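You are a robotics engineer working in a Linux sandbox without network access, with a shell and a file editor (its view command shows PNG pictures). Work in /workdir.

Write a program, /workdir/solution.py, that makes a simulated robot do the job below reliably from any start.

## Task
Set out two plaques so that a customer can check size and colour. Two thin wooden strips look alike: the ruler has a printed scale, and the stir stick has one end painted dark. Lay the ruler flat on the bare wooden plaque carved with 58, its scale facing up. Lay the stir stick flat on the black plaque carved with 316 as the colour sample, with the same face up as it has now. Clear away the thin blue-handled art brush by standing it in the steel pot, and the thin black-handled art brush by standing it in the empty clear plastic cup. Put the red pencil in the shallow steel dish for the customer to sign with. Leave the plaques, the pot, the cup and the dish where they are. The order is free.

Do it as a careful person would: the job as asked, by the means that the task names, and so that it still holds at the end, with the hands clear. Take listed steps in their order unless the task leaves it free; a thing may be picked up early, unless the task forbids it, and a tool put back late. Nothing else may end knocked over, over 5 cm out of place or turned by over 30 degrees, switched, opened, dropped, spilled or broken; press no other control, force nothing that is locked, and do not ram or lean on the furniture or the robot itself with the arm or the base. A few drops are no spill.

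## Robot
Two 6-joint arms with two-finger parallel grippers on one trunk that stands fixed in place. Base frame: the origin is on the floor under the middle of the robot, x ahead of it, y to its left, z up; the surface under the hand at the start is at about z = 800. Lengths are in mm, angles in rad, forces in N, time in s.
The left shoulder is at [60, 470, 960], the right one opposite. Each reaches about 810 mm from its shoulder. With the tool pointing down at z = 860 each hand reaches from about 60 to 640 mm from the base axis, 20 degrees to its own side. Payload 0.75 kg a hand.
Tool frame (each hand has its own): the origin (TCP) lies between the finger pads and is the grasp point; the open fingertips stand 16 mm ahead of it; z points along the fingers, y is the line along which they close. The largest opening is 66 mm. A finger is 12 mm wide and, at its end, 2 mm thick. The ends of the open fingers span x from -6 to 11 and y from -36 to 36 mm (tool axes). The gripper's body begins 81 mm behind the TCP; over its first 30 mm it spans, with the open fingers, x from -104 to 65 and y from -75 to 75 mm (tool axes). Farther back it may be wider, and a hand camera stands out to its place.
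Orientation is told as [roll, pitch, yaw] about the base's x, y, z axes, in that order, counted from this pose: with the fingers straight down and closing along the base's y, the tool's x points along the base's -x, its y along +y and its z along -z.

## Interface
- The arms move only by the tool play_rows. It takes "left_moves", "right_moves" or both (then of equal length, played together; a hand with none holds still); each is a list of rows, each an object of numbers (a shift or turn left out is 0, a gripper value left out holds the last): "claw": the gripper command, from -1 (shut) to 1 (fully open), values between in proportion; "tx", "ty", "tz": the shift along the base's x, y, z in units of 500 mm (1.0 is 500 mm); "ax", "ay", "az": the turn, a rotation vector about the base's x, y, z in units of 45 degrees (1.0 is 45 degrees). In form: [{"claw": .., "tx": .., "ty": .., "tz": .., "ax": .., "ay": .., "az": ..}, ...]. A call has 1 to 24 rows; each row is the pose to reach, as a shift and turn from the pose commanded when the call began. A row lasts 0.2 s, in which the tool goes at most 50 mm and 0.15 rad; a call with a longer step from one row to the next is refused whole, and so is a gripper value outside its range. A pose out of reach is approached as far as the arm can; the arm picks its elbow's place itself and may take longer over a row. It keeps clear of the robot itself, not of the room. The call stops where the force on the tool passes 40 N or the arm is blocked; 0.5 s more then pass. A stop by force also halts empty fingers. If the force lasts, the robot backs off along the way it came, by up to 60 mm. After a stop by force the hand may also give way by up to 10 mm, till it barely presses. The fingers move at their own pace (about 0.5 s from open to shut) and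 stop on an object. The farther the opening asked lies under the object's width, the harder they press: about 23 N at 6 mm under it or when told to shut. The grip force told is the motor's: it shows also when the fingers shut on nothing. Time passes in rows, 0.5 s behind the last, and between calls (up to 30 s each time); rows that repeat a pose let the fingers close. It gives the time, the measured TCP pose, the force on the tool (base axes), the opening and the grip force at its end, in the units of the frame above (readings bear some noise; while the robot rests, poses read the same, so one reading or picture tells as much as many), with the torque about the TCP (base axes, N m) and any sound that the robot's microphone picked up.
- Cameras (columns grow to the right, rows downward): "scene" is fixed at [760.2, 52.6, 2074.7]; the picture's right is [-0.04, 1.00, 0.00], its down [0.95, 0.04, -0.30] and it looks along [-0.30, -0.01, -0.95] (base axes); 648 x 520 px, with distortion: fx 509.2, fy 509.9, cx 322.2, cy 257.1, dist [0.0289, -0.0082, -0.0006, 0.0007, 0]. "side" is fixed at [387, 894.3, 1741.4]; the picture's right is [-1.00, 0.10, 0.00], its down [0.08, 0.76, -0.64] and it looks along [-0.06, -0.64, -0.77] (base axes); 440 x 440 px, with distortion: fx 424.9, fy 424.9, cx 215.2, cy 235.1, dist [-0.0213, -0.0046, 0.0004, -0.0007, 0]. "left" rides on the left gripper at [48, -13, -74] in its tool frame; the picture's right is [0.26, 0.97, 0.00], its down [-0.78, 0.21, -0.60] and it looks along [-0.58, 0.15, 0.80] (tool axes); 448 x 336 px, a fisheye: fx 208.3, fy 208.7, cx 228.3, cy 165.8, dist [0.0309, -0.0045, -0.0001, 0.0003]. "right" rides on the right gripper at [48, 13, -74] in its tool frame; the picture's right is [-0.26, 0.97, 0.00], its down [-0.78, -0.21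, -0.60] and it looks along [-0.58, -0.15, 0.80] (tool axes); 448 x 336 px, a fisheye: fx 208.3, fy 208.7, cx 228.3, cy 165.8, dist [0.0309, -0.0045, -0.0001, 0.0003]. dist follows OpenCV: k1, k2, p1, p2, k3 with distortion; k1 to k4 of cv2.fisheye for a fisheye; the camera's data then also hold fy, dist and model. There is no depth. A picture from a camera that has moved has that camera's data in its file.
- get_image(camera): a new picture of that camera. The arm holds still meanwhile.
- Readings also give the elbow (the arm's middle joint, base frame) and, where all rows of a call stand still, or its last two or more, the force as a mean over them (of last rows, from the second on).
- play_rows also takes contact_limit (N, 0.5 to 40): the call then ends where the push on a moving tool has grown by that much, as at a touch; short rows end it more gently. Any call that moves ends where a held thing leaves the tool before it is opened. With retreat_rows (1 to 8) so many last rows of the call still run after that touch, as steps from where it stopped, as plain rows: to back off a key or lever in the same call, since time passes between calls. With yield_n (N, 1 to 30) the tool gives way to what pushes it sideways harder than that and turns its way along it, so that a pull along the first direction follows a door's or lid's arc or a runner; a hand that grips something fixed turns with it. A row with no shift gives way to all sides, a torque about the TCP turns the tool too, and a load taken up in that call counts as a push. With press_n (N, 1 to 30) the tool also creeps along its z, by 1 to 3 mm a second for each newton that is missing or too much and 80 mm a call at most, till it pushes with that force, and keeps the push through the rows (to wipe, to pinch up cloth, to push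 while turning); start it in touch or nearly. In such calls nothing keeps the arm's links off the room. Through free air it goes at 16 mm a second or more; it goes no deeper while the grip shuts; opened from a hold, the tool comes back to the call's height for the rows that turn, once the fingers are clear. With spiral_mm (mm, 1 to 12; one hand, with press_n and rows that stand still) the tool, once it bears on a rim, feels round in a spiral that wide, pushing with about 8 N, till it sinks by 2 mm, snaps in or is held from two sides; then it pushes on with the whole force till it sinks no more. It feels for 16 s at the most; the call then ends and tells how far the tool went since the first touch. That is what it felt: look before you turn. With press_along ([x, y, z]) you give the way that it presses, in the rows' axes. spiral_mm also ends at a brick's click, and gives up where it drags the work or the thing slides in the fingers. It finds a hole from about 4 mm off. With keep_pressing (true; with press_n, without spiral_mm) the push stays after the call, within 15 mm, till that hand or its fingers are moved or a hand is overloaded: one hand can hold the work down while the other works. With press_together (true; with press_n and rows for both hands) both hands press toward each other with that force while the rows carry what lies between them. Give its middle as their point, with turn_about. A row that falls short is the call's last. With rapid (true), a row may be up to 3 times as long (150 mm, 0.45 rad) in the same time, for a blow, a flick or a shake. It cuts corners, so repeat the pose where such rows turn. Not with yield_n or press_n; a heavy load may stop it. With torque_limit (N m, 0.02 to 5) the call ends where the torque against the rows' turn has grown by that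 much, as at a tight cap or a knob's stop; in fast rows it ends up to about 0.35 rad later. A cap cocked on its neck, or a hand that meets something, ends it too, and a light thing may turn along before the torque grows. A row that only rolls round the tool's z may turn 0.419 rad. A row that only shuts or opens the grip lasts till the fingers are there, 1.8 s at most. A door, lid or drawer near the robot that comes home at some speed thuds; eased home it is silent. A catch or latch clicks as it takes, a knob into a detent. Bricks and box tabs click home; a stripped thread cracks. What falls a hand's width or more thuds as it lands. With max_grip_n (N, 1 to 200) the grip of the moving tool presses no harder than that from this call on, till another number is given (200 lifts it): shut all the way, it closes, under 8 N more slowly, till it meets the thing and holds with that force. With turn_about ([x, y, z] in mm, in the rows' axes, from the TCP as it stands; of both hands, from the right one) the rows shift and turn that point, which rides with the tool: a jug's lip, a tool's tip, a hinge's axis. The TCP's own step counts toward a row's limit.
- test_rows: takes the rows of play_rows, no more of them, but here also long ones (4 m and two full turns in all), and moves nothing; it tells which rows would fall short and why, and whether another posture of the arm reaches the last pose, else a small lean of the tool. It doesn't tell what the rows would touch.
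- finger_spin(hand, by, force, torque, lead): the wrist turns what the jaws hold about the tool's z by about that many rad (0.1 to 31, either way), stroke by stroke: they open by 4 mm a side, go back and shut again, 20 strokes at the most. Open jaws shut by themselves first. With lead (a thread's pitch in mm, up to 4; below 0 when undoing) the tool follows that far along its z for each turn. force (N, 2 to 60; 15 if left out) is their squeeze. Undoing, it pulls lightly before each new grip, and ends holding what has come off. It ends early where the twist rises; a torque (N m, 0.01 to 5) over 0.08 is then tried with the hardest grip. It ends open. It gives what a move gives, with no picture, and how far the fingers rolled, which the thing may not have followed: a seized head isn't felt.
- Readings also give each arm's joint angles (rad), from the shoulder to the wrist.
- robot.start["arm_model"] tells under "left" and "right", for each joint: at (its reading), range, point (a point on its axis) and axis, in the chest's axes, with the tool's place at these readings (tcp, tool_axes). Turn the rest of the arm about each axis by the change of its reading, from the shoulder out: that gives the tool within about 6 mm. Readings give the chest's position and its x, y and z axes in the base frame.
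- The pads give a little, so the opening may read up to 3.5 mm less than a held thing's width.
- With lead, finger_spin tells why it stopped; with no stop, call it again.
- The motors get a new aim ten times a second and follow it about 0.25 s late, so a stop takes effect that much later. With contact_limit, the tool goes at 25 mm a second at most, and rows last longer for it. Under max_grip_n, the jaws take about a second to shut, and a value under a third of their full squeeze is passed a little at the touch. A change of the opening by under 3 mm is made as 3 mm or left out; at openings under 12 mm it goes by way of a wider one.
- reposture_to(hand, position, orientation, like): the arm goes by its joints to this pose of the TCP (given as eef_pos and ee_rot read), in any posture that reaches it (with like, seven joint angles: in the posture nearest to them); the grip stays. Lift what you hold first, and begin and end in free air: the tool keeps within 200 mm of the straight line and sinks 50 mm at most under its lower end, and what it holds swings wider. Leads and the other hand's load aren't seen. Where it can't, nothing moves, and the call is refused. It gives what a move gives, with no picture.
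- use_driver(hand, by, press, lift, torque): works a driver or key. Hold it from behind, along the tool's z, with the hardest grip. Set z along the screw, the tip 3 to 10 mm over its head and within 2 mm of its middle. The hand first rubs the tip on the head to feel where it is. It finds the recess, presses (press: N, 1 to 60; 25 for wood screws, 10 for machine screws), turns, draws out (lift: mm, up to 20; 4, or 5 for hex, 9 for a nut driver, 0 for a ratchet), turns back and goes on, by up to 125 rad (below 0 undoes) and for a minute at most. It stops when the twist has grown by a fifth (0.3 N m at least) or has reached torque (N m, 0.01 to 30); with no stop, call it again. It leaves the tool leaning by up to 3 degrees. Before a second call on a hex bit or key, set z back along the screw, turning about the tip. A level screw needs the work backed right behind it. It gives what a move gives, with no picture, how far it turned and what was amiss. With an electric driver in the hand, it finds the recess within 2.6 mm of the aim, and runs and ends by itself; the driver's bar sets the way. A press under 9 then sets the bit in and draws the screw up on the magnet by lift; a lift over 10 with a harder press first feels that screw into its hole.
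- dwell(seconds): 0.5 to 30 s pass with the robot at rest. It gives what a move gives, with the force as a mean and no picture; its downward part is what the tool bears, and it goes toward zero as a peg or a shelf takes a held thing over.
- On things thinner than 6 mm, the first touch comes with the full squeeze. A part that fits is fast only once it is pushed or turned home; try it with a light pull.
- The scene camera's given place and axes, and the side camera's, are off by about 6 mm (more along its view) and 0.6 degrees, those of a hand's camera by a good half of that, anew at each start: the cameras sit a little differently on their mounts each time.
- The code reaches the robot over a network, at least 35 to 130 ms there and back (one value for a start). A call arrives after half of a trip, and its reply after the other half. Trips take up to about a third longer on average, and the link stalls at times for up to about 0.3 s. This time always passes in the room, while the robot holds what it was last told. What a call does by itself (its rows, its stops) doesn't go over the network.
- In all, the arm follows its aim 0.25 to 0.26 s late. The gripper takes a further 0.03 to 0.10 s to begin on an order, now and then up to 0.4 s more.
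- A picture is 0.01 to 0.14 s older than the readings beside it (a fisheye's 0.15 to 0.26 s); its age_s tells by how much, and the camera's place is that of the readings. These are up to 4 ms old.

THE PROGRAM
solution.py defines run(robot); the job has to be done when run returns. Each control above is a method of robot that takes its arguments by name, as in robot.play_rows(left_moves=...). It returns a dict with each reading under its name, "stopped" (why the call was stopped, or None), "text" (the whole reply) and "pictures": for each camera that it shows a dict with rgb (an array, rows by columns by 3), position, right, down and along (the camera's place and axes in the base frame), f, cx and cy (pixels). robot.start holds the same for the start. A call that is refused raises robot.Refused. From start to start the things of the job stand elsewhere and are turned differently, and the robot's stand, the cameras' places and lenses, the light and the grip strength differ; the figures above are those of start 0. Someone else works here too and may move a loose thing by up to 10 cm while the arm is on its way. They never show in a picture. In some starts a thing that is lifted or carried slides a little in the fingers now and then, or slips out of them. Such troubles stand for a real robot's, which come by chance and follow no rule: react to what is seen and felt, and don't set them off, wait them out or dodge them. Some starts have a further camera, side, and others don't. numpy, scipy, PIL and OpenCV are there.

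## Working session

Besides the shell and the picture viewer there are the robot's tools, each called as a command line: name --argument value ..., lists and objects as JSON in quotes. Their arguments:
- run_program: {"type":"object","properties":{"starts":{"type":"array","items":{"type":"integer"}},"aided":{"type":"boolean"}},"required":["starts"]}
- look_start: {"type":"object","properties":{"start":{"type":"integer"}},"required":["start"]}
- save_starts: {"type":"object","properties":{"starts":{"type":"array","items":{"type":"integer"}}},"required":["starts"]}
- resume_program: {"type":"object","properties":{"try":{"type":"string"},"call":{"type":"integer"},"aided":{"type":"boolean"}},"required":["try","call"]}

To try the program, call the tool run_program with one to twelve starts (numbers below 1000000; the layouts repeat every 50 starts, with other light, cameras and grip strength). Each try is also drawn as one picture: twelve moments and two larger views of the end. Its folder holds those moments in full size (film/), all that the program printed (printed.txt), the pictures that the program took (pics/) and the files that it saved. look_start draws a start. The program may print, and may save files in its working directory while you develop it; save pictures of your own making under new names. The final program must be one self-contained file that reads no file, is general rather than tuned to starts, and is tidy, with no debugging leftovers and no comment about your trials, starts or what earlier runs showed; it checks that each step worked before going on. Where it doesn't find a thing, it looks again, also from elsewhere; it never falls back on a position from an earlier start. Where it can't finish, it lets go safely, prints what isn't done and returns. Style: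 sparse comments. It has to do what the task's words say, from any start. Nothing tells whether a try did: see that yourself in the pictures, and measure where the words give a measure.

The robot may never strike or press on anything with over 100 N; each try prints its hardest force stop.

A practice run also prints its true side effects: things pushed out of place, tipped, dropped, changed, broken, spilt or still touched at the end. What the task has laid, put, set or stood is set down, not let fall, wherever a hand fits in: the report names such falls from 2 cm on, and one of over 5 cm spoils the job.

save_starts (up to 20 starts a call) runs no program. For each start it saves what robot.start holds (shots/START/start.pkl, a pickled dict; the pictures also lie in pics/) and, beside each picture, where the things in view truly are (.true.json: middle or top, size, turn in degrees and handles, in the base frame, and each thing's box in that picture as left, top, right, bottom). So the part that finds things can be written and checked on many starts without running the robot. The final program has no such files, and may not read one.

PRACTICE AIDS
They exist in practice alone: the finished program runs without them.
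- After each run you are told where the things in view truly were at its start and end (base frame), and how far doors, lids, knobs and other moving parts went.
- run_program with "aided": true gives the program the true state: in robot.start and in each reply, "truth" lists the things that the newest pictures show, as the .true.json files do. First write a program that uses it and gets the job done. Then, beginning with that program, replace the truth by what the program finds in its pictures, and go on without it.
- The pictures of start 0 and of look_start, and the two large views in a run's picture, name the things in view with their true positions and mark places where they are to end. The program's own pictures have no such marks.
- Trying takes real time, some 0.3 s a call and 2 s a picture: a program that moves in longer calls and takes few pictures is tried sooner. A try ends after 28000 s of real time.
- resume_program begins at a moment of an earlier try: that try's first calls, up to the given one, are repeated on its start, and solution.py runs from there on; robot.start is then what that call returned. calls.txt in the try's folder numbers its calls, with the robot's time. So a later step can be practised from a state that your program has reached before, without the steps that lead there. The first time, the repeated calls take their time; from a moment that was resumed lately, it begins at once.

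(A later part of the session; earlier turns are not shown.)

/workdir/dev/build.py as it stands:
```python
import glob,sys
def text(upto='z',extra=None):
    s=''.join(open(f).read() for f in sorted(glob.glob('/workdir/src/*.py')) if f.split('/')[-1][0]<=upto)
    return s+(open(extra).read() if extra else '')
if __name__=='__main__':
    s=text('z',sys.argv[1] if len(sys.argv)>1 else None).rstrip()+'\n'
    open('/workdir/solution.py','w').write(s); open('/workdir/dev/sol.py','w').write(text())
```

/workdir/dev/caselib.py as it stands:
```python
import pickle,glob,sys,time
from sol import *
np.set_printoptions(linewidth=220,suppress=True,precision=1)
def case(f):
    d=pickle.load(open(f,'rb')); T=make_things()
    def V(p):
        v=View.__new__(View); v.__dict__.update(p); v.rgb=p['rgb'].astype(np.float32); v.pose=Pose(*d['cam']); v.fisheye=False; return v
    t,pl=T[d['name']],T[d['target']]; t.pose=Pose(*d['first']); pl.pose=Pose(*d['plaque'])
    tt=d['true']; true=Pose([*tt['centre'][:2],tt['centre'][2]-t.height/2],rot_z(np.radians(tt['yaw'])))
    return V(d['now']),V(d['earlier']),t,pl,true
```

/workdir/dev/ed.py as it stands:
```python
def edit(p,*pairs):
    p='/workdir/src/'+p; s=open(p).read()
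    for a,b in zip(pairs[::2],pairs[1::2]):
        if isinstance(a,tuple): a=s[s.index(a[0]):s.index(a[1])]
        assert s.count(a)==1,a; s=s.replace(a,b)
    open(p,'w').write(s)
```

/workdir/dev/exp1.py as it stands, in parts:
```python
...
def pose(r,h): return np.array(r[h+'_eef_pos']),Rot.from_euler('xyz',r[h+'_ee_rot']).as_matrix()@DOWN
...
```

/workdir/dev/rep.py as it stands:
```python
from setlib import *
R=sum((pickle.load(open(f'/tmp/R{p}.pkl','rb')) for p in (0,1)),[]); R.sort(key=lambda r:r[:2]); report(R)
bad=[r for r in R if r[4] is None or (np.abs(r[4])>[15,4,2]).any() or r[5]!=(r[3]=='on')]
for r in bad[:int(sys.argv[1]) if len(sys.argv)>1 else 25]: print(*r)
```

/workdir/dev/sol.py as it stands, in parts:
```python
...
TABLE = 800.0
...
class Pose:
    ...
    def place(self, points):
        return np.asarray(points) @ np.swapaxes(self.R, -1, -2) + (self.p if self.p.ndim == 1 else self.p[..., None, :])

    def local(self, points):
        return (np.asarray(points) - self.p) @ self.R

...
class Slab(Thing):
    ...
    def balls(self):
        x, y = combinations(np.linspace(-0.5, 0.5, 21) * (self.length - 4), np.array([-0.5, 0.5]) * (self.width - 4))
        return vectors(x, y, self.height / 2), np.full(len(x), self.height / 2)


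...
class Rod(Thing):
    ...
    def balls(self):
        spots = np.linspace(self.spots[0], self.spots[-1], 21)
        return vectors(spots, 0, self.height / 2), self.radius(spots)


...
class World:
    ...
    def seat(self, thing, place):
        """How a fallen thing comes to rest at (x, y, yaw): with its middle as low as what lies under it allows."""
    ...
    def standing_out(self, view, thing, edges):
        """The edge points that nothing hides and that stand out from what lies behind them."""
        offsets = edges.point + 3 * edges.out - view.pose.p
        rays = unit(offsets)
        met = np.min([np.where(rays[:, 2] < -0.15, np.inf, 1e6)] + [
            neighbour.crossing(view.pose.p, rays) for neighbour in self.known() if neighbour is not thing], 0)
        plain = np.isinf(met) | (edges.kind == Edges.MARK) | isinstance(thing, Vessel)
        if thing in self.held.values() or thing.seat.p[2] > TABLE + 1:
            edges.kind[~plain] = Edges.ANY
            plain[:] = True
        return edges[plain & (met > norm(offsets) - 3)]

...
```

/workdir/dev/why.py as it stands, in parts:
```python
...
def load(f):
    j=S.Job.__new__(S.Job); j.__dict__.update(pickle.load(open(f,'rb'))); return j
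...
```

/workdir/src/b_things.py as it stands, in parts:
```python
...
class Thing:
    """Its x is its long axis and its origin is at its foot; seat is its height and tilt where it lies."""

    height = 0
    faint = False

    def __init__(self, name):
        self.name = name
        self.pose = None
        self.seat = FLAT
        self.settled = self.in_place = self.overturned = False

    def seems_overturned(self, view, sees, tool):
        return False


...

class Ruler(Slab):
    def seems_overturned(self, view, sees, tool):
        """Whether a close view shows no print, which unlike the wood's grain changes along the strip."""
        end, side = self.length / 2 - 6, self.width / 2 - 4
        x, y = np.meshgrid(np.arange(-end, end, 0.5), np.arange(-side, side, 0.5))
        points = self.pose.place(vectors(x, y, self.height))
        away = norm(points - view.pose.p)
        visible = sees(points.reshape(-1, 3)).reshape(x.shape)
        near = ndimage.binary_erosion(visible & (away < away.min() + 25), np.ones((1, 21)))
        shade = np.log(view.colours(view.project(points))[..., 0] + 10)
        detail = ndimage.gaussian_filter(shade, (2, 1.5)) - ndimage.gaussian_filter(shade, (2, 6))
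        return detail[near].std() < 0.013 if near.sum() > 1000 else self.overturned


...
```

```bash
cd /workdir; sed -n 38,105p src/d_world.py; cat src/c_search.py
```

```text
        self.mounts = mounts
        self.readings, self.openings, self.grips = {}, {}, {}
        self.held = dict.fromkeys(SIDE)
        self.aligned = set()
        sigmas = {"scene": spread([5, 5, 10], 0.5), "fringe": [0.25]}
        for hand in SIDE:
            sigmas.update({(hand, "arm"): self.ARM, (hand, "drift"): self.DRIFT,
                           (hand, "mount"): spread(3.2, 0.2), (hand, "grip"): self.IN_HAND})
        sigmas.update(dict.fromkeys(self.things, self.FOUND))
        ends = np.cumsum([len(sigma) for sigma in sigmas.values()])
        self.at = {key: slice(end - len(sigma), end) for (key, sigma), end in zip(sigmas.items(), ends)}
        self.x = np.zeros(ends[-1])
        self.P = np.diag(np.concatenate(list(sigmas.values())) ** 2)
        self.rng = np.random.default_rng(0)
        # The joints' offsets mostly cancel at the fingertips where the tool points down.
        for hand, place in itertools.product(SIDE, ([350, 400, 900], [450, 150, 900])):
            rows = self.error_rows(hand, joints_for(hand, Pose(np.multiply(place, [1, -SIDE[hand], 1]), DOWN)))
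            self.measure(rows[:3], np.zeros(3), 5.0)

    def measure(self, rows, surprise, noise):
        gain = self.P @ rows.T @ np.linalg.inv(rows @ self.P @ rows.T + noise ** 2 * np.eye(len(rows)))
        self.x = self.x + gain @ surprise
        self.P = self.P - gain @ rows @ self.P

    def reset(self, key, value, sigma):
        part = self.at[key]
        self.x[part] = value
        self.P[part, :] = self.P[:, part] = 0
        self.P[part, part] = np.diag(np.square(sigma))

    def loosen(self, key, sigma):
        self.P[self.at[key], self.at[key]] += np.diag(np.square(sigma))

    def state(self):
        return self.x.copy(), self.P.copy()

    def restore(self, state):
        self.x, self.P = state[0].copy(), state[1].copy()
        self.refresh()

    def put(self, thing, place, seat=FLAT):
        """Starts to follow a thing at (x, y, yaw)."""
        self.reset(thing.name, place, self.FOUND)
        thing.seat, thing.settled = seat, False
        thing.pose = Pose([*place[:2], 0], rot_z(place[2])) @ seat

    def seat(self, thing, place):
        """How a fallen thing comes to rest at (x, y, yaw): with its middle as low as what lies under it allows."""
        end, side = thing.length / 2 - 5, max(thing.width / 2 - 5, 0)
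        x, y = combinations(np.linspace(-end, end, 61), (-side, side))
        flat = Pose([*place[:2], TABLE], rot_z(place[2]))
        eye, heights = flat.p + 1e5 * UP, np.zeros(len(x))
        for under in self.known():
            # A rod bears it only by passing under its middle line.
            points = flat.place(vectors(x, 0 if isinstance(under, Rod) else y, 0))
            beside = isinstance(under, Vessel) and norm(points - under.pose.p).min() > under.foot - 5
            if under is not thing and not isinstance(under, Border) and not beside:
                heights = np.maximum(heights, norm(points - eye) - under.crossing(eye, unit(points - eye)))
        bounds = [(0, None), (None, None), (None, None) if side else (0, 0)]
        z, along, across = optimize.linprog([1, 0, 0], -vectors(1, x, y), -heights, bounds=bounds).x
        return Pose((TABLE + z) * UP, rot_y(-np.arctan(along)) @ rot_x(np.arctan(across)))

    def take(self, hand, thing):
        """The jaws centre what they grip, and turn it into line."""
        grip = self.tool(hand).inverse() @ thing.pose
        R = rot_z(-np.arctan(grip.R[1, 0] / grip.R[0, 0])) @ grip.R
        self.held[hand], self.grips[hand] = thing, Pose([grip.p[0], -R[1, 2] * thing.height / 2, grip.p[2]], R)
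        self.reset((hand, "grip"), 0, self.IN_HAND)
# ---------------------------------------------------------------- finding the things from above

WARP = cv2.INTER_LINEAR | cv2.WARP_INVERSE_MAP


class TopView:
    """The table as seen straight from above, in colours relative to its own white."""

    CELL = 2.5
    XS, YS = np.arange(150, 880, CELL), np.arange(-800, 780, CELL)
    GRID = np.stack(np.meshgrid(XS, YS, indexing="ij"), -1)

    def __init__(self, view):
        self.view = view
        rgb, self.seen = self.level(TABLE + 3)
        self.white = self.fit_white(rgb)
        self.rgb = np.where(self.seen[..., None], rgb / self.white, 0.5).astype(np.float32)
        red, green, blue = np.moveaxis(self.rgb, -1, 0)
        self.bare = (self.rgb.min(-1) > 0.72) & (np.ptp(self.rgb, axis=-1) < 0.1)

    def points(self, height):
        return np.dstack([self.GRID, np.full(self.GRID.shape[:2], height)])

    def level(self, height):
        pixels = self.view.project(self.points(height))
        return self.view.colours(pixels), self.view.shows(pixels, 1)

    def fit_white(self, rgb):
        x, y = np.moveaxis((self.GRID - self.GRID.mean((0, 1))) / 700, -1, 0)
        terms = np.stack([1 + 0 * x, x, y, x * x, x * y, y * y], -1)
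        few, colours = terms[::4, ::4][self.seen[::4, ::4]], rgb[::4, ::4][self.seen[::4, ::4]]
        white = np.median(colours[colours.min(1) >= np.percentile(colours.min(1), 65)], 0)
        for tolerance in (0.2, 0.1, 0.06):
            table = (np.abs(colours / white - 1) < tolerance).all(1)
            factors = np.linalg.lstsq(few[table], colours[table], rcond=None)[0]
            white = few @ factors
        return np.maximum(terms @ factors, 20)

    def cell(self, points):
        index = np.round((np.asarray(points)[..., :2] - self.GRID[0, 0]) / self.CELL).astype(int)
        return tuple(np.moveaxis(np.clip(index, 0, np.array(self.seen.shape) - 1), -1, 0))

    def room(self, thing):
        """How far it is from each cell to anything but bare table and that thing."""
        own = thing.distance(self.points(TABLE)) < 10
        return ndimage.distance_transform_edt(ndimage.binary_closing(self.bare | own, np.ones((4, 4)))) * self.CELL

    def paint_out(self, plaque, shown):
        """Of the cells that a plaque covers, shows just those that have the colour of its strip."""
        eye = self.view.pose.p
        rays = unit(self.points(TABLE + 3) - eye).reshape(-1, 3)
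        covered = np.isfinite(plaque.crossing(eye, rays)).reshape(shown.shape)
        tint = np.log(cv2.GaussianBlur(self.rgb, (0, 0), 1) + 0.05) @ plaque.tint
        return np.where(covered, ramp(tint - np.median(tint[covered]), 0.8, 1.4), shown) if covered.any() else shown

    def border(self, axis):
        """The line where the table begins along x (0) or y (1): its middle, direction and length."""
        table = np.moveaxis(ndimage.binary_opening(self.bare, np.ones((9, 9))), axis, 0)
        grid, seen = np.moveaxis(self.GRID, axis, 0), np.moveaxis(self.seen, axis, 0)
        first, lines = table.argmax(0), np.arange(table.shape[1])
        real = (first > 2) & seen[np.maximum(first - 3, 0), lines]
        points = grid[first, lines][real]
        if len(points) < 60:
            return None
        best = np.zeros(len(points), bool)
        for a, b in np.random.default_rng(0).choice(len(points), (60, 2)):
            way = unit(points[b] - points[a])
            near = np.abs((points - points[a]) @ [-way[1], way[0]]) < 4
            if abs(way[1 - axis]) > 0.9 and near.sum() > best.sum():
                best = near
        if best.sum() < 60:
            return None
        way = np.linalg.svd(points[best] - points[best].mean(0), full_matrices=False)[2][0]
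        way *= np.sign(-way[1] if axis == 0 else way[0])
        reach = np.percentile((points[best] - points[best].mean(0)) @ way, [2, 98])
        middle = points[best].mean(0) + way * reach.mean()
        return np.r_[middle, np.arctan2(way[1], way[0])], np.ptp(reach)

    def long_things(self, things, shown):
        """The best (score, x, y, yaw) for plaques, strips and rods; cells that are not shown count as bare."""
        far = 0.4 * ramp(self.GRID[..., 0], 730, 790)
        layers = np.dstack([1 + shown[..., None] * (self.rgb - 1), far]).astype(np.float32)
        rows, columns = self.seen.shape
        best = {thing.name: (-np.inf,) for thing in things}
        eye = self.view.pose.p
        for degrees in np.arange(0, 180, 3.0) if things else ():
            c, s = np.cos(np.radians(degrees)), np.sin(np.radians(degrees))
            size = np.array([abs(c) * rows + abs(s) * columns, abs(s) * rows + abs(c) * columns]).astype(int)
            back = np.array([[s, c, 0], [c, -s, 0]])
            back[:, 2] = np.array([columns, rows]) / 2 - back[:, :2] @ size / 2
            turned = cv2.warpAffine(layers, back, tuple(size.tolist()), flags=WARP, borderValue=(0.5,) * 4)
            *colours, out_of_reach = cv2.split(turned)
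            patterns = Patterns(colours, self.CELL)
            for thing in things:
                for half_turns, score in enumerate(patterns.scores(thing.name)):
                    _, top, _, spot = cv2.minMaxLoc(score - out_of_reach)
                    yaw = np.radians(degrees + 180 * half_turns)
                    if thing.pose and thing.name == "stir stick":
                        top += 0.04 * np.cos(yaw - thing.pose.yaw)
                    if top > best[thing.name][0]:
                        place = self.GRID[0, 0] + (back @ np.r_[spot, 1])[::-1] * self.CELL
                        place += (eye[:2] - place) * (0.7 * thing.height - 3) / (eye[2] - TABLE)
                        best[thing.name] = (top, *place, yaw)
        return best

    def vessel(self, vessel, shown):
        """The best (score, x, y, yaw) for a round thing, from its rim and the shade inside it."""
        rgb = (self.level(TABLE + vessel.height)[0] / self.white).astype(np.float32)
        grey = cv2.GaussianBlur(rgb.mean(-1), (0, 0), 0.8)
        slope = [cv2.Sobel(grey, cv2.CV_32F, *order, scale=1 / 8) for order in ((0, 1), (1, 0))]
        full = 0.012 if vessel.faint else 0.05
        votes, angles = np.zeros_like(grey), np.linspace(0, 2 * np.pi, 48, endpoint=False)
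        for c, s in zip(np.cos(angles).tolist(), np.sin(angles).tolist()):
            outward, around = slope[0] * c + slope[1] * s, np.abs(slope[1] * c - slope[0] * s)
            vote = ramp((np.abs(outward) if vessel.faint else outward) - 1.5 * around, 0, full)
            votes += shift(vote, s * vessel.rim / self.CELL, c * vessel.rim / self.CELL) / len(angles)
        size = int(1.8 * vessel.rim / self.CELL) | 1
        disc = cv2.getStructuringElement(cv2.MORPH_ELLIPSE, (size, size)).astype(np.float32)

        def inside(image):
            return cv2.filter2D(image, -1, disc / disc.sum())

        shade = inside(grey)
        if vessel.faint:
            spread = np.sqrt(np.maximum(inside(grey ** 2) - shade ** 2, 0))
            fits = ramp(shade, 0.6, 0.72) * ramp(shade, 1.0, 0.96) * ramp(spread, 0.17, 0.11)
        else:
            fits = ramp(shade, 0.95, 0.8) * ramp(shade, 0.12, 0.2)
        _, top, _, (column, row) = cv2.minMaxLoc(votes * fits * shown * ramp(inside(np.ptp(rgb, axis=-1)), 0.16, 0.1))
        return top, self.XS[row], self.YS[column], 0.0


def shift(image, right, down):
    """The image as read so many pixels to the right and down."""
    matrix = np.array([[1, 0, right], [0, 1, down]], float)
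    return cv2.warpAffine(image, matrix, image.shape[1::-1], flags=WARP, borderMode=cv2.BORDER_REPLICATE)


class Patterns:
    """How well each long thing matches a top view, lying along its rows."""

    def __init__(self, colours, cell):
        self.cell = cell
        self.red, self.green, self.blue = colours

    def wood(self):
        return ramp((self.red - self.blue) / (self.red + 0.1), 0.07, 0.17) * ramp(self.red, 0.35, 0.55)

    def dark(self):
        return ramp(self.red, 0.7, 0.45)

    def dark_line(self):
        return self.line(1 - self.green, 0.27)

    def warm_line(self):
        return self.tinted_line(self.red - self.blue, 0.11)

    def blue_line(self):
        return self.tinted_line(self.blue - self.red, 0.07)

    def box(self, image, start, end, width=0, aside=0):
        size = round(abs(end - start) / self.cell) | 1, round(width / self.cell) | 1
        mean = image if size == (1, 1) else cv2.blur(image, size, borderType=cv2.BORDER_CONSTANT)
        return np.roll(mean, (-round(aside / self.cell), -round((start + end) / 2 / self.cell)), (0, 1))

    def band(self, image, width, flank):
        return self.box(image, 0, 0, width) - (self.box(image, 0, 0, 0, flank) + self.box(image, 0, 0, 0, -flank)) / 2

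    def line(self, image, full):
        flanks = np.maximum(self.box(image, 0, 0, 0, 8), self.box(image, 0, 0, 0, -8))
        return ramp(cv2.dilate(image, np.ones((2, 1))) - flanks, 0.2 * full, full)

    def tinted_line(self, tint, full):
        """Where the camera smears colours, such a line shows only as a dark one within a patch of its tint."""
        return np.maximum(self.line(tint, full), self.dark_line * ramp(tint, 0.3 * full, 0.75 * full))

    def both_ways(self, *parts):
        return [sum(share * self.box(image, way * start, way * end) for image, start, end, share in parts)
                for way in (1, -1)]

    def scores(self, name):
        """One map, or one for each way round if the ends are unlike."""
        box = self.box
        if name == "ruler":
            beyond = np.maximum(self.wood, self.dark)
            ends = box(beyond, 160, 180, 27) + box(beyond, -180, -160, 27)
            return [box(self.band(self.wood, 27, 25), -156, 156) - 0.15 * ends]
        if name == "stir stick":
            bare, painted = self.band(self.wood, 20, 21), self.band(self.dark, 20, 21)
            return self.both_ways((bare, -150, 62, 0.6), (painted, 68, 150, 0.4))
        if name == "bare plaque":
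            ends = box(self.wood, 183, 225, 120) + box(self.wood, -225, -183, 120)
            return [box(self.band(self.wood, 120, 73), -183, 183) - 0.15 * ends]
        if name == "black plaque":
            solid = np.maximum(self.dark, self.wood)
            ends = np.minimum(box(self.dark, 125, 183, 120), box(self.dark, -183, -125, 120))
            digits = ramp(box(self.wood, -100, 100, 100), 0.05, 0.2)
            return [(box(self.band(solid, 120, 73), -183, 183) + ends + digits) / 3]
        tip = cv2.dilate(self.warm_line, np.ones((3, 1)))
        if name == "pencil":
            body = self.tinted_line(self.red - self.green, 0.09)
            return self.both_ways((tip, -87, -80, 0.06), (body, -64, 72, 0.88), (tip, 73, 83, 0.06))
        handle = self.blue_line
        if name == "black brush":
            handle = self.dark_line * (1 - self.blue_line) * (1 - self.warm_line)
        return self.both_ways((handle, -105, 51, 0.75), (tip, 84, 106, 0.25))
```

```bash
cd /workdir/dev; export OMP_NUM_THREADS=1; python -c "
import build
open('sol.py','w').write(build.text())"; for m in none tint2 red; do echo "== $m"; (python ev2.py 0 r_on $m & python ev2.py 1 r_on $m; wait); python rep.py 8; done 2>&1 | tail -60
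```

```text
== none
ruler on 205 lost 0 in place 201 median [1.1 0.9 1. ] p95 [2.6 3.  2. ] max [3.5 4.5 2. ] bad 1
r_on_005_start0_33 0.98 ruler on [ 2.1 -0.3 -2. ] False
r_on_014_start37_25 0.99 ruler on [-0.2 -4.5  1. ] True
r_on_014_start52_190 0.97 ruler on [-0.2  0.7  0.1] False
r_on_061_start6009_28 0.96 ruler on [-0.7 -1.2 -0.3] False
r_on_061_start6034_47 0.98 ruler on [ 0.9 -2.7 -0.5] False
== tint2
ruler on 205 lost 0 in place 200 median [1.5 1.6 0.3] p95 [3.2 3.5 2.3] max [4.7 5.2 2.8] bad 22
r_on_005_start0_33 0.98 ruler on [ 1.5  1.1 -0.4] False
r_on_007_start5_28 0.98 ruler on [ 2.3 -0.5  2.5] True
r_on_008_start5_27 0.98 ruler on [2.4 4.3 0.1] True
r_on_010_start17_32 0.96 ruler on [ 2.6 -0.   2.5] True
r_on_011_start21_30 1.0 ruler on [ 0.6 -1.7 -2.2] True
r_on_014_start32_30 0.98 ruler on [ 2.8 -1.6 -2. ] True
r_on_014_start52_190 0.97 ruler on [-0.2  0.8  0.2] False
r_on_014_start52_22 0.99 ruler on [ 4.7 -1.9 -2.5] True
== red
ruler on 205 lost 0 in place 200 median [1.6 1.6 0.3] p95 [3.7 3.7 2.4] max [4.9 6.  2.9] bad 30
r_on_005_start0_33 0.98 ruler on [ 1.7  1.2 -0.4] False
r_on_006_start3_27 0.92 ruler on [ 1.9 -1.  -2.6] True
r_on_007_start5_28 0.98 ruler on [ 2.3 -0.4  2.6] True
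r_on_007_start6_35 0.98 ruler on [ 1.  -1.6 -2.1] True
r_on_008_start5_27 0.98 ruler on [2.1 4.7 0.1] True
r_on_010_start17_32 0.96 ruler on [ 3.7 -0.3  2.6] True
r_on_011_start20_42 0.98 ruler on [ 2.8 -0.6  2.2] True
r_on_011_start21_30 1.0 ruler on [ 0.7 -1.8 -2.2] True
```

```bash
cd /workdir/dev; export OMP_NUM_THREADS=1; time (for m in any none; do echo "== $m"; (python ev2.py 0 s_ $m & python ev2.py 1 s_ $m; wait); python rep.py 14; done 2>&1 | tail -60)
```

```text
== any
stir stick on 211 lost 0 in place 211 median [0.3 0.3 0.2] p95 [1.1 0.8 0.5] max [1.6 1.  0.6] bad 0
stir stick lean 17 lost 0 in place 14 median [0.3 0.3 0.1] p95 [0.8 0.8 0.5] max [1.1 0.9 0.6] bad 0
stir stick table 90 lost 1 in place 0 median [0.3 0.2 0.2] p95 [0.8 0.5 0.5] max [0.9 0.8 0.6] bad 0
s_lean_026_start151_159 0.64 stir stick lean [-0.3  0.2  0.1] True
s_lean_026_start162_184 0.64 stir stick lean [0.7 0.7 0.1] True
s_lean_026_start169_165 0.64 stir stick lean [-0.1  0.5 -0.2] True
s_lean_052_start4001_70 0.64 stir stick lean [ 0.   0.  -0.5] True
s_lean_052_start4002_67 0.64 stir stick lean [0.1 0.4 0.3] True
s_lean_052_start4003_95 0.64 stir stick lean [-0.6  0.2  0.1] True
s_lean_052_start4004_68 0.64 stir stick lean [ 0.4 -0.7  0.2] True
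s_lean_052_start4005_66 0.64 stir stick lean [ 0.2 -0.3 -0.2] True
s_lean_052_start4006_70 0.64 stir stick lean [ 0.  -0.1  0. ] True
s_lean_052_start4007_85 0.64 stir stick lean [ 0.  -0.6 -0. ] True
s_lean_052_start4008_102 0.64 stir stick lean [ 0.7  0.3 -0. ] True
s_lean_052_start4010_89 0.64 stir stick lean [-0.6 -0.2 -0.6] True
s_lean_052_start4011_120 0.63 stir stick lean [ 0.5 -0.2  0. ] True
s_lean_053_start4013_101 0.64 stir stick lean [-0.3 -0.3  0.1] True
== none
stir stick on 211 lost 0 in place 210 median [2.6 0.7 0. ] p95 [4.2 2.3 1. ] max [5.7 2.9 2. ] bad 2
stir stick lean 17 lost 0 in place 14 median [1.2 0.6 0. ] p95 [2.7 1.8 1. ] max [3.1 2.5 1. ] bad 0
stir stick table 90 lost 1 in place 0 median [0.3 0.2 0.2] p95 [0.8 0.5 0.5] max [0.9 0.8 0.6] bad 0
s_lean_026_start151_159 0.64 stir stick lean [ 1.3  0.6 -0. ] True
s_lean_026_start162_184 0.64 stir stick lean [ 0.8  0.5 -0. ] True
s_lean_026_start169_165 0.64 stir stick lean [ 2.3  0.7 -0. ] True
s_lean_052_start4001_70 0.64 stir stick lean [ 1.2 -0.3 -0. ] True
s_lean_052_start4002_67 0.64 stir stick lean [ 1.  -0.4 -0. ] True
s_lean_052_start4003_95 0.64 stir stick lean [ 2.   0.5 -0. ] True
s_lean_052_start4004_68 0.64 stir stick lean [ 1.2 -2.5  0. ] True
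s_lean_052_start4005_66 0.64 stir stick lean [ 0.4 -0.9 -1. ] True
s_lean_052_start4006_70 0.64 stir stick lean [ 1.3 -1.6  0. ] True
s_lean_052_start4007_85 0.64 stir stick lean [-0.2 -0.9  0. ] True
s_lean_052_start4008_102 0.64 stir stick lean [ 2.7 -0.6 -0. ] True
s_lean_052_start4010_89 0.64 stir stick lean [ 1.4 -0.7 -1. ] True
s_lean_052_start4011_120 0.63 stir stick lean [ 3.1  0.4 -1. ] True
s_lean_053_start4013_101 0.64 stir stick lean [ 1.8 -0.5 -0. ] True
real	2m59.731s
user	5m38.164s
sys	0m10.376s
```

```bash
cd /workdir; grep -n "faint\|fisheye" src/*.py; cd dev; python - <<'E'
from setlib import *
R=sum((pickle.load(open(f'/tmp/R{p}.pkl','rb')) for p in (0,1)),[])
for r in R:
    if r[4] is None or (r[3]=='on' and not r[5]): print(r)
import pickle
for n in ['s_lean_052_start4001_70','s_lean_026_start151_159']:
    print(pickle.load(open(f'/tmp/cases/{n}.pkl','rb'))['true'])
E
```

```text
src/a_geometry.py:117:        self.fisheye = picture.get("model") == "fisheye"
src/a_geometry.py:127:        if self.fisheye:
src/a_geometry.py:143:        if self.fisheye:
src/b_things.py:34:    faint = False
src/b_things.py:194:        self.foot, self.rim, self.height, self.faint = foot, rim, height, clear
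src/b_things.py:198:        parts, kind = [], Edges.FAINT if self.faint else Edges.SIDE
src/b_things.py:199:        for radius, height in [(self.rim, self.height)] + [(self.foot, 0)] * self.faint:
src/c_search.py:111:        full = 0.012 if vessel.faint else 0.05
src/c_search.py:115:            vote = ramp((np.abs(outward) if vessel.faint else outward) - 1.5 * around, 0, full)
src/c_search.py:124:        if vessel.faint:
src/g_job.py:158:        """The marks along a rod may be too faint to see, so their absence counts only once."""
('s_on_061_start6039_184', np.float64(0.64), 'stir stick', 'on', array([ 4.1, -0.5, -0.1]), False)
('s_table_053_start4025_127', np.float64(0.36), 'stir stick', 'table', None, False)
{'name': 'stir stick', 'centre': [549.0, 161.0, 821.0], 'size': [300.0, 27.0, 4.0], 'yaw': -90.0, 'tilt': 180, 'foot_top_z': [819.0, 823.0]}
{'name': 'stir stick', 'centre': [553.0, 165.0, 821.0], 'size': [300.0, 27.0, 4.0], 'yaw': -90.0, 'tilt': 180, 'foot_top_z': [819.0, 823.0]}
```

```bash
cd /workdir; cat src/e_plan.py
```

```text
# ---------------------------------------------------------------- choosing grasps, places and ways

HOVER, PLATFORM_FRONT = 100.0, 175.0
PARKED = {hand: Pose([105, -225 * side, 1100], rot_z(1.39 * side) @ DOWN) for hand, side in SIDE.items()}


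class Setback(Exception):
    """A step did not work out, so the table has to be looked over again."""


@dataclasses.dataclass
class Plan:
    """grasp: the tool in the thing's frame; goal: the thing in the target's frame; entry: from there to the way in."""

    cost: float
    hand: str
    thing: Thing
    target: Thing
    grasp: Pose
    goal: Pose = None
    entry: np.ndarray = None
    means: str = "carry"


def jaw_gap(thing):
    return thing.width + (16 if isinstance(thing, Slab) else 19)


def is_deep(target):
    return isinstance(target, Vessel) and target.height > target.rim


def table_spot(pose):
    spot = Thing("table")
    spot.pose = pose
    return spot


@contextlib.contextmanager
def supposing(thing, pose):
    start, thing.pose = thing.pose, pose
    try:
        yield
    finally:
        thing.pose = start


def cheapest(plans):
    return min(filter(None, plans), key=lambda plan: plan.cost, default=None)


def grasp_at(spot, pitch, turn, lean=0):
    """The tool in a thing's frame, fingertips on the ground. Where room is short, it leans and stands aside."""
    R = rot_x(-lean) @ rot_z(turn) @ rot_y(pitch) @ DOWN
    return Pose(vectors(spot, 40 * lean, 4.9 * np.abs(np.sin(pitch)) + 14 * np.abs(lean)) - R @ FINGERTIP, R)


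def lowest_tip(tools, opening):
    """The height of the lowest corner of the fingertips."""
    return tools.place(FINGERTIP + combinations((-4.9, 4.9), (-opening / 2, opening / 2), [0]).T)[..., 2].min(-1)


def grasps(thing, target):
    """The ways to grasp a thing, and what each costs."""
    pitches, turns, leans = np.radians([-30, -20, -10, 0, 10, 20, 30]), (0, np.pi), (0, -0.1, 0.1)
    if isinstance(thing, Slab):
        spot, pitch, turn, lean = combinations(np.arange(-120, 121, 15), pitches * 0.75, turns, [0])
        cost = (spot / 25) ** 2 + (pitch / 0.1) ** 2
    elif is_deep(target):
        spot, pitch, turn, lean = combinations((5, 15, 25, 35, 47), pitches, turns, leans)
        cost = ((spot - 15) / 8) ** 2 + (pitch / 0.3) ** 2 + 4 * (turn == 0)
    else:
        spot, pitch, turn, lean = combinations(np.arange(-50, 51, 12.5), pitches, turns, leans)
        cost = ((spot + 15 * np.cos(turn)) / 22) ** 2 + (pitch / 0.25) ** 2
    return grasp_at(spot, pitch, turn, lean), cost + 6 * (lean != 0)


def somersault(strip, grasp):
    """Tool poses in a strip's frame: three raise it by one end till it hangs, the rest lay it on its other face."""
    spot, half = grasp.place(FINGERTIP)[0], strip.length / 2
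    radius, angles = abs(spot) + half, np.linspace(0.35, np.pi / 2, 10)
    x = np.r_[abs(spot) - 20, abs(spot) - 70, [40] * 7, half - radius * np.sin(angles)]
    z = np.r_[120, 220, [radius + 18] * 7, radius * np.cos(angles) + 3]
    swing = np.r_[0, 0, np.linspace(0, 0.9, 7), 0.9 - 0.7 * ramp(angles, 1, np.pi / 2)]
    R = rot_y(-np.sign(spot) * swing) @ grasp.R
    return Pose(vectors(np.sign(spot) * x, 0, z) - R @ FINGERTIP, R)


def goals(thing, target):
    """Poses in the target's frame at which to let the thing go, the ways in and what each costs."""
    if isinstance(target, Plaque):
        tilts = np.radians(np.arange(-21, 22, 7))
        along, across, tilt, turn = combinations((-20, 0, 20), np.arange(-30, 31, 10), tilts, (0, np.pi))
        height = target.height + 2.5 + (thing.width / 2 + 7) * np.abs(np.sin(tilt))
        poses = Pose(vectors(along, across, height), rot_x(tilt) @ rot_z(turn))
        return poses, vectors(0 * along, 0, 20), (along / 25) ** 2 + (across / 16) ** 2 + (tilt / 0.2) ** 2
    if not isinstance(target, Vessel):
        return Pose([[0, 0, 2]], np.eye(3)), vectors(0, 0, [35]), np.zeros(1)
    headings = np.linspace(0, 2 * np.pi, 24, endpoint=False)
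    if is_deep(target):
        heading, turn = combinations(headings, [0])
        foot, depth = np.array([13 - target.foot, 0, 12]), target.height - 12
        slope = np.arctan2(depth, target.foot + target.rim - 30)
        entry = rot_z(heading) @ np.array([-0.7 * foot[0], 0, depth + 30])
    else:
        heading, turn = combinations(headings, (0, np.pi))
        foot = np.array([22 - target.foot, 0, 12])
        slope = np.arctan2(target.height - 3, target.foot + target.rim - 24)
        entry = vectors(0 * heading, 0, target.height + 15)
    leaning = Pose(rot_z(heading) @ foot, rot_z(heading) @ rot_y(-slope))
    return leaning @ Pose(vectors(thing.length / 2, 0 * turn, -thing.height / 2), rot_z(turn)), entry, 0 * heading


def between(start, end, step):
    """Poses along the straight line, without the first."""
    twist = start.twist_to(end)
    count = int(norm(twist[:3]) / step) + 1
    return [start.twisted(twist * share) for share in np.arange(1, count + 1) / count]


def stack(poses):
    return Pose(np.stack([pose.p for pose in poses]), np.stack([pose.R for pose in poses]))


def sweep(hand, stops, shift, turn):
    """Joint angles from stop to stop, in steps that move the tool by no more than shift and turn."""
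    steps = []
    for start, end in zip(stops, stops[1:]):
        tools = tool_at(hand, np.linspace(start, end, 13))
        turns = np.arccos(np.clip((dots(tools.R[1:], tools.R[:-1]).sum(-1) - 1) / 2, -1, 1))
        count = int(12 * max(norm(np.diff(tools.p, axis=0)).max() / shift, turns.max() / turn)) + 1
        steps += list(np.linspace(start, end, count + 1)[1:])
    return np.array(steps)


def raised(hand, tool, height):
    """The pose lifted to that height, drawn in and tilted as far as the arm's reach and joints ask."""
    wrist = tool.p + (height - tool.p[2]) * UP - HAND * tool.R[:, 2] - shoulder(hand)
    excess = max(0, norm(wrist[:2]) - np.sqrt(max(580 ** 2 - wrist[2] ** 2, 0)))
    joints = joints_for(hand, Pose(np.r_[tool.p[:2] - excess * unit(wrist[:2]), height], tool.R))
    return tool_at(hand, np.minimum(joints, HIGHEST + 0.03))


def crowding(gap):
    return np.where(gap > 2.5, (np.maximum(16 - gap, 0) / 4) ** 2, np.inf)


class Planner:
    def __init__(self, world):
        self.world = world
        self.setbacks = collections.Counter()
        self.platform_front = PLATFORM_FRONT
        self.rng = np.random.default_rng(0)

    def effort(self, hand, tools):
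        return strain(joints_for(hand, tools.shifted(-self.world.footing(hand))))

    def gaps(self, points, ignore=()):
        """How far each point is from the things, the robot's platform and the arms' feet."""
        x, y, z = np.moveaxis(points, -1, 0)
        radial = np.hypot(x - shoulder("left")[0], np.abs(y) - shoulder("left")[1])
        gaps = np.min([np.hypot(np.maximum(beside, 0), np.maximum(z - top, 0))
                       for beside, top in ((x - self.platform_front, 835), (radial - 112, 905), (radial - 65, 990))], 0)
        for thing in self.world.known():
            if thing not in ignore and not isinstance(thing, Border):
                gaps = np.minimum(gaps, thing.distance(points))
        return gaps

    def clearance(self, hand, joints, opening, thing=None, grip=None, touching=None):
        """The narrowest gap in each posture. With touching, the fingertips and load may meet that and the table."""
        middles, radii = arm_balls(hand, joints, opening)
        big = radii > 10
        fine, fine_radii, bulk = middles[..., ~big, :], radii[~big], middles[..., big, :]
        if grip:
            load, load_radii = thing.balls()
            fine = np.concatenate([fine, (tool_at(hand, joints) @ grip).place(load)], -2)
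            fine_radii = np.r_[fine_radii, load_radii]
        fine_gaps = self.gaps(fine, (thing, touching))
        if touching is None:
            fine_gaps = np.minimum(fine_gaps, fine[..., 2] - TABLE)
        idle, idle_radii = self.world.arm(other(hand))
        bulk_gaps = np.minimum.reduce([
            self.gaps(bulk, [thing]), bulk[..., 2] - TABLE,
            (norm(bulk[..., None, :] - idle[idle_radii > 22]) - idle_radii[idle_radii > 22]).min(-1) - 15])
        return np.minimum((fine_gaps - fine_radii).min(-1), (bulk_gaps - radii[big]).min(-1) - 3)

    def bed(self, thing):
        """The plaque on which a thing lies flat, or else the thing itself."""
        plaques = [under for under in self.world.known() if isinstance(under, Plaque) and thing.pose.R[2, 2] > 0.995
                   and thing.pose.p[2] > TABLE + under.height - 3 and under.distance(thing.pose.p) < 10]
        return plaques[0] if plaques else thing

    def descent_cost(self, hand, thing, tools, opening):
        steps = tools[:, None].shifted(np.outer([0, 12, 30, 60, HOVER], UP))
        gap = self.clearance(hand, joints_for(hand, steps), opening, thing, touching=self.bed(thing)).min(-1)
        efforts = self.effort(hand, steps)
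        possible = np.isfinite(efforts[:, 3]) & (lowest_tip(tools, opening) > TABLE - 2)
        return crowding(gap) + efforts[:, 0] + np.where(possible, 0, np.inf)

    def delivery_cost(self, hand, thing, target, tool, grip, entry):
        way_in = tool.shifted(np.outer(np.linspace(0, 1, 6), entry))
        way_out = tool.shifted(np.outer([0, -25, -50], tool.R[:, 2]))
        gap = min(self.clearance(hand, joints_for(hand, way_in), thing.width, thing, grip, target).min(),
                  self.clearance(hand, joints_for(hand, way_out), jaw_gap(thing) + 10, thing, touching=target).min())
        return crowding(gap - 4) + 0.5 * self.effort(hand, way_in).max() + 0.1 * self.effort(hand, way_out).max()

    def deliveries(self, hand, thing, target, holds, costs):
        """The cheapest plan that takes one of these grasps on to the target."""
        poses, entries, goal_costs = goals(thing, target)
        tools = (target.pose @ poses)[None] @ holds[:, None]
        swing = np.abs(joints_for(hand, tools) - joints_for(hand, thing.pose @ holds)[:, None])[..., 3:].sum(-1)
        total = costs[:, None] + goal_costs + self.effort(hand, tools) + 0.25 * swing
        best = None
        for index in np.argsort(total, axis=None)[:500]:
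            i, j = np.unravel_index(index, total.shape)
            if total[i, j] >= (best.cost if best else np.inf):
                break
            entry = target.pose.R @ entries[j]
            cost = total[i, j] + self.delivery_cost(hand, thing, target, tools[i, j], holds[i].inverse(), entry)
            if cost < (best.cost if best else np.inf):
                best = Plan(cost, hand, thing, target, holds[i], poses[j], entries[j])
        return best

    def direct(self, thing, target):
        holds, costs = grasps(thing, target)
        costs += self.rng.uniform(0, 3, len(costs)) * max(self.setbacks[thing] - 1, 0)
        plans = []
        for hand in SIDE:
            usable = np.flatnonzero(np.isfinite(self.effort(hand, thing.pose @ holds)))
            if len(usable):
                total = costs[usable] + self.descent_cost(hand, thing, thing.pose @ holds[usable], jaw_gap(thing))
                plans.append(self.deliveries(hand, thing, target, holds[usable], total))
        return cheapest(plans)

    def onward(self, hand, target):
        """The plan for a thing that is already in the hand."""
        holds = stack([self.world.grip(hand).inverse()])
        return self.deliveries(hand, self.world.held[hand], target, holds, np.zeros(1))

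    def free_spots(self, thing, top):
        """Empty places on the table for the thing, each as a target, with the room around it."""
        x, y, yaw = combinations(np.arange(260, 521, 30), np.arange(-560, 561, 30), np.radians(np.arange(0, 360, 30)))
        poses = Pose(vectors(x, y, TABLE), rot_z(yaw))
        points = poses.place(thing.balls()[0][::2])
        room = np.minimum(self.gaps(points, [thing]), top.room(thing)[top.cell(points)]).min(-1)
        return poses[room > 14], room[room > 14]

    def turn_over(self, thing, target):
        """The plan that turns a strip over, end for end, where it lies, best with more table beyond its free end."""
        plans, borders = [], [border for border in self.world.known() if isinstance(border, Border)]
        for hand, end, turn in itertools.product(SIDE, (-1, 1), (0, np.pi)):
            grasp = grasp_at(end * (thing.length / 2 - 13), 0.2 * end * np.cos(turn), turn)
            tools = thing.pose @ somersault(thing, grasp)
            gap = self.clearance(hand, joints_for(hand, tools), jaw_gap(thing), thing, touching=thing).min()
            swept = thing.pose.place(vectors(end * (thing.length / 2 + np.array([10, 50, 90])), 0, [20, 60, 100]))
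            beyond = thing.pose.place([-end * thing.length, 0, 0])
            cost = (self.descent_cost(hand, thing, stack([thing.pose @ grasp]), jaw_gap(thing))[0]
                    + self.effort(hand, tools).max() + crowding(gap - 3)
                    + crowding(self.gaps(swept, [thing]).min() - 15)
                    + 25 * any(border.pose.local(beyond)[1] < 0 for border in borders))
            if np.isfinite(cost) and thing.pose.p[2] < TABLE + 1:
                plans.append(Plan(cost, hand, thing, target, grasp, means="turn"))
        return cheapest(plans)

    def next_step(self, thing, target):
        return self.turn_over(thing, target) if thing.overturned else self.direct(thing, target)

    def relay(self, thing, target, top):
        """The first leg of the cheapest way to the target by way of a free spot on the table."""
        poses, room = self.free_spots(thing, top)
        holds, costs = grasps(thing, target)
        nearest = min(SIDE, key=lambda hand: norm(shoulder(hand) - target.pose.p))
        first = min(SIDE, key=lambda hand: norm(shoulder(hand) - thing.pose.p))
        easiest = np.argsort(costs)[:4]
        rough = (self.effort(nearest, poses[:, None] @ holds[easiest]) + costs[easiest]).min(-1)
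        rough += (np.maximum(norm(poses.p - shoulder(first)) - 540, 0) / 25) ** 2 + (np.maximum(50 - room, 0) / 12) ** 2
        rough += thing.overturned * (np.maximum(norm(poses.p - shoulder(nearest)) - 420, 0) / 20) ** 2
        best = None
        for index in np.argsort(rough + norm(poses.p - thing.pose.p) / 300)[:25]:
            leg = self.direct(thing, table_spot(poses[index]))
            with supposing(thing, poses[index]):
                rest = leg and self.next_step(thing, target)
            if rest:
                leg.cost += rest.cost + (max(50 - room[index], 0) / 12) ** 2 + 10
                best = cheapest([best, leg])
                if best.cost < 20:
                    break
        return best

    def drag(self, thing, target):
        """The plan that pulls a strip clear with the shut fingertips, where there is no room to grip it."""
        start, plans = Pose([*thing.pose.p[:2], TABLE], rot_z(thing.pose.yaw)), []
        turn, pitch = combinations((0, np.pi), (-0.2, 0, 0.2))
        R = start.R @ rot_z(turn) @ rot_y(pitch) @ DOWN
        tools = Pose(thing.pose.place(thing.height * UP) - R @ FINGERTIP, R)
        costs = {hand: self.descent_cost(hand, thing, tools, 0) + (pitch / 0.1) ** 2 for hand in SIDE}
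        hand = min(SIDE, key=lambda hand: costs[hand].min())
        for x, y in combinations((-45, 0, 45), (-40, -22, 0, 22, 40)).T:
            end = start @ Pose([x, y, 0], np.eye(3))
            gaps = self.gaps(stack([start] + between(start, end, 10)).place(thing.balls()[0]), [thing]).min(-1)
            with supposing(thing, end):
                rest = min(gaps) > min(gaps[0] - 1, 4) and end.p[0] > 265 and self.direct(thing, target)
            if rest and np.isfinite(costs[hand].min()):
                press = thing.pose.inverse() @ tools[costs[hand].argmin()]
                cost = costs[hand].min() + rest.cost + np.hypot(x, y) / 15 + 25
                plans.append(Plan(cost, hand, thing, target, press, end, end.p - start.p, "drag"))
        return cheapest(plans)

    def plan(self, thing, target, top):
        plan = self.next_step(thing, target)
        if not plan or plan.cost > 14:
            plan = cheapest([plan, self.relay(thing, target, top)])
        if not plan and isinstance(thing, Slab) and not self.direct(thing, target):
            plan = self.drag(thing, target)
        return plan

    def ways(self, hand, start, end, low):
        """Stops that lead to the end straight, over or, to stay low, round what lies between; and what that costs."""
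        yield [end], 0
        for rise in (0, 25, 55, 90, 130, 180, 240, 300):
            up, over = (raised(hand, pose, max(start.p[2], end.p[2]) + rise) for pose in (start, end))
            yield between(start, up, 40) + [over] + between(over, end, 40), 0.3 + rise / (8 if low else 25)
        for aside in (-75, -50, -25, 25, 50, 75) if low else ():
            shift = aside * unit(np.cross(UP, end.p - start.p))
            stops = [start.twisted(share * start.twist_to(end)).shifted(shift) for share in (0.25, 0.75)]
            yield stops + [end], abs(aside) / 40 + 0.3 * self.effort(hand, stack(stops)).max()

    def route(self, hand, end, opening):
        """Tool poses that lead to the end through free air. A strip stays low, so that it cannot fall far."""
        world = self.world
        start, thing = world.tool(hand), world.held[hand]
        best, lowest, low = None, np.inf, isinstance(thing, Slab)
        for stops, cost in self.ways(hand, start, end, low):
            joints = sweep(hand, joints_for(hand, stack([start] + stops)), 14, 0.08)
            gaps = self.clearance(hand, joints, opening, thing, thing and world.grip(hand))
            cost += ((np.maximum((24 if low else 28) - gaps, 0) / 10) ** 4).sum() / 4
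            if cost < lowest and gaps.min() > min(3, gaps[0] - 2, gaps[-1] - 2) and joints[:, 4].min() > 0.15:
                best, lowest = stops, cost
        if best is None:
            raise Setback("no free way")
        return best
```

```bash
cd /workdir/dev; export OMP_NUM_THREADS=1; python - <<'E'
from ed import edit
edit('b_things.py','''class Ruler(Slab):
    def seems''','''class Ruler(Slab):
    faint = True

    def seems''')
edit('b_things.py','''    """Its x is its long axis and its origin is at its foot; seat is its height and tilt where it lies."""
''','''    """Its x is its long axis and its origin is at its foot; seat is its height and tilt where it lies.

    A faint thing is much like what it stands or lies on.
    """
''')
edit('d_world.py','''        if thing in self.held.values() or thing.seat.p[2] > TABLE + 1:''','''        if thing in self.held.values() or thing.seat.p[2] > TABLE + 1 and (view.fisheye or not thing.faint):''')
import build; open('sol.py','w').write(build.text())
from caselib import *
d=pickle.load(open('/tmp/cases/s_table_053_start4025_127.pkl','rb')); print(d['true'], d['first'][0])
im=np.hstack([d['earlier']['rgb'],d['now']['rgb']]).astype(np.uint8); cv2.imwrite('/workdir/view/c.png',im[...,::-1])
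E
(python ev2.py 0 r_ src & python ev2.py 1 r_ src; wait); python rep.py 12
```

```text
{'name': 'stir stick', 'centre': [210.0, 527.0, 2.0], 'size': [300.0, 27.0, 4.0], 'yaw': -68.0, 'tilt': 180, 'foot_top_z': [0.0, 4.0]} [470. 140. 800.]
ruler on 205 lost 0 in place 201 median [1.1 0.9 1. ] p95 [2.6 3.  2. ] max [3.5 4.5 2. ] bad 1
ruler lean 7 lost 0 in place 1 median [1.2 0.2 0.1] p95 [5.7 1.3 0.4] max [7.  1.5 0.4] bad 0
ruler table 54 lost 0 in place 0 median [0.3 0.3 0.3] p95 [1.2 0.9 0.5] max [833.5  62.2   0.5] bad 1
r_lean_023_start128_167 0.98 ruler lean [-0.7  0.2  0. ] True
r_on_005_start0_33 0.98 ruler on [ 2.1 -0.3 -2. ] False
r_on_014_start37_25 0.99 ruler on [-0.2 -4.5  1. ] True
r_on_014_start52_190 0.97 ruler on [-0.2  0.7  0.1] False
r_on_061_start6009_28 0.96 ruler on [-0.7 -1.2 -0.3] False
r_on_061_start6034_47 0.98 ruler on [ 0.9 -2.7 -0.5] False
r_table_024_start151_110 0.4 ruler table [833.5  62.2  -0.3] False
```

View /workdir/view/c.png

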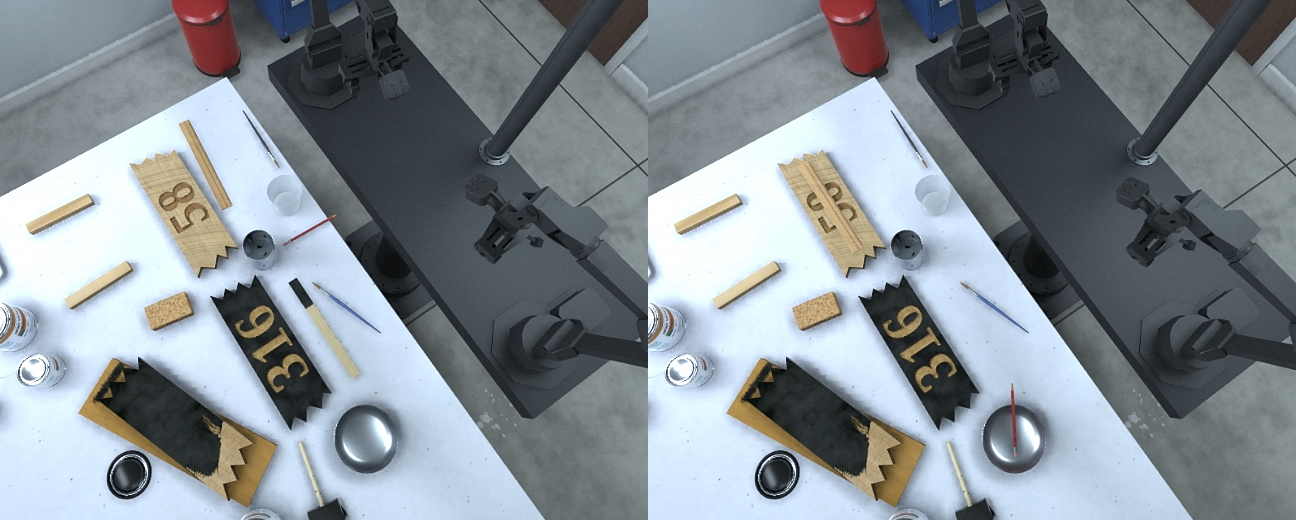

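```bash
cd /workdir/dev; export OMP_NUM_THREADS=1; python - <<'E'
from caselib import *
for n in ['r_on_005_start0_33','r_on_014_start52_190','r_on_061_start6009_28','r_on_061_start6034_47','r_lean_023_start128_167','s_on_061_start6039_184']:
    now,e,t,pl,true=case(f'/tmp/cases/{n}.pkl')
    c=pl.pose.local(true.place(t.balls()[0])); print(n,np.abs(c[:,:2]).max(0),pickle.load(open(f'/tmp/cases/{n}.pkl','rb'))['true'])
E
python build.py dropexp.py; awk 'length>120' sol.py
```

```text
r_on_005_start0_33 [198.7  25.6] {'name': 'ruler', 'centre': [664.0, -301.0, 821.0], 'size': [312.0, 34.0, 3.0], 'yaw': -94.0, 'tilt': 0, 'foot_top_z': [819.0, 824.0]}
r_on_014_start52_190 [222.6 155.1] {'name': 'ruler', 'centre': [591.0, -252.0, 822.0], 'size': [312.0, 34.0, 3.0], 'yaw': -19.0, 'tilt': 1, 'foot_top_z': [818.0, 825.0]}
r_on_061_start6009_28 [156.8  81. ] {'name': 'ruler', 'centre': [656.0, -330.0, 821.0], 'size': [312.0, 34.0, 3.0], 'yaw': -82.0, 'tilt': 0, 'foot_top_z': [819.0, 824.0]}
r_on_061_start6034_47 [154.9  61.2] {'name': 'ruler', 'centre': [610.0, -384.0, 822.0], 'size': [312.0, 34.0, 3.0], 'yaw': -102.0, 'tilt': 0, 'foot_top_z': [820.0, 823.0]}
r_lean_023_start128_167 [155.6  46. ] {'name': 'ruler', 'centre': [683.0, -341.0, 821.0], 'size': [312.0, 34.0, 3.0], 'yaw': -87.0, 'tilt': 180, 'foot_top_z': [819.0, 824.0]}
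s_on_061_start6039_184 [157.3  63.7] {'name': 'stir stick', 'centre': [564.0, 51.0, 821.0], 'size': [300.0, 27.0, 4.0], 'yaw': -92.0, 'tilt': 0, 'foot_top_z': [819.0, 823.0]}
```

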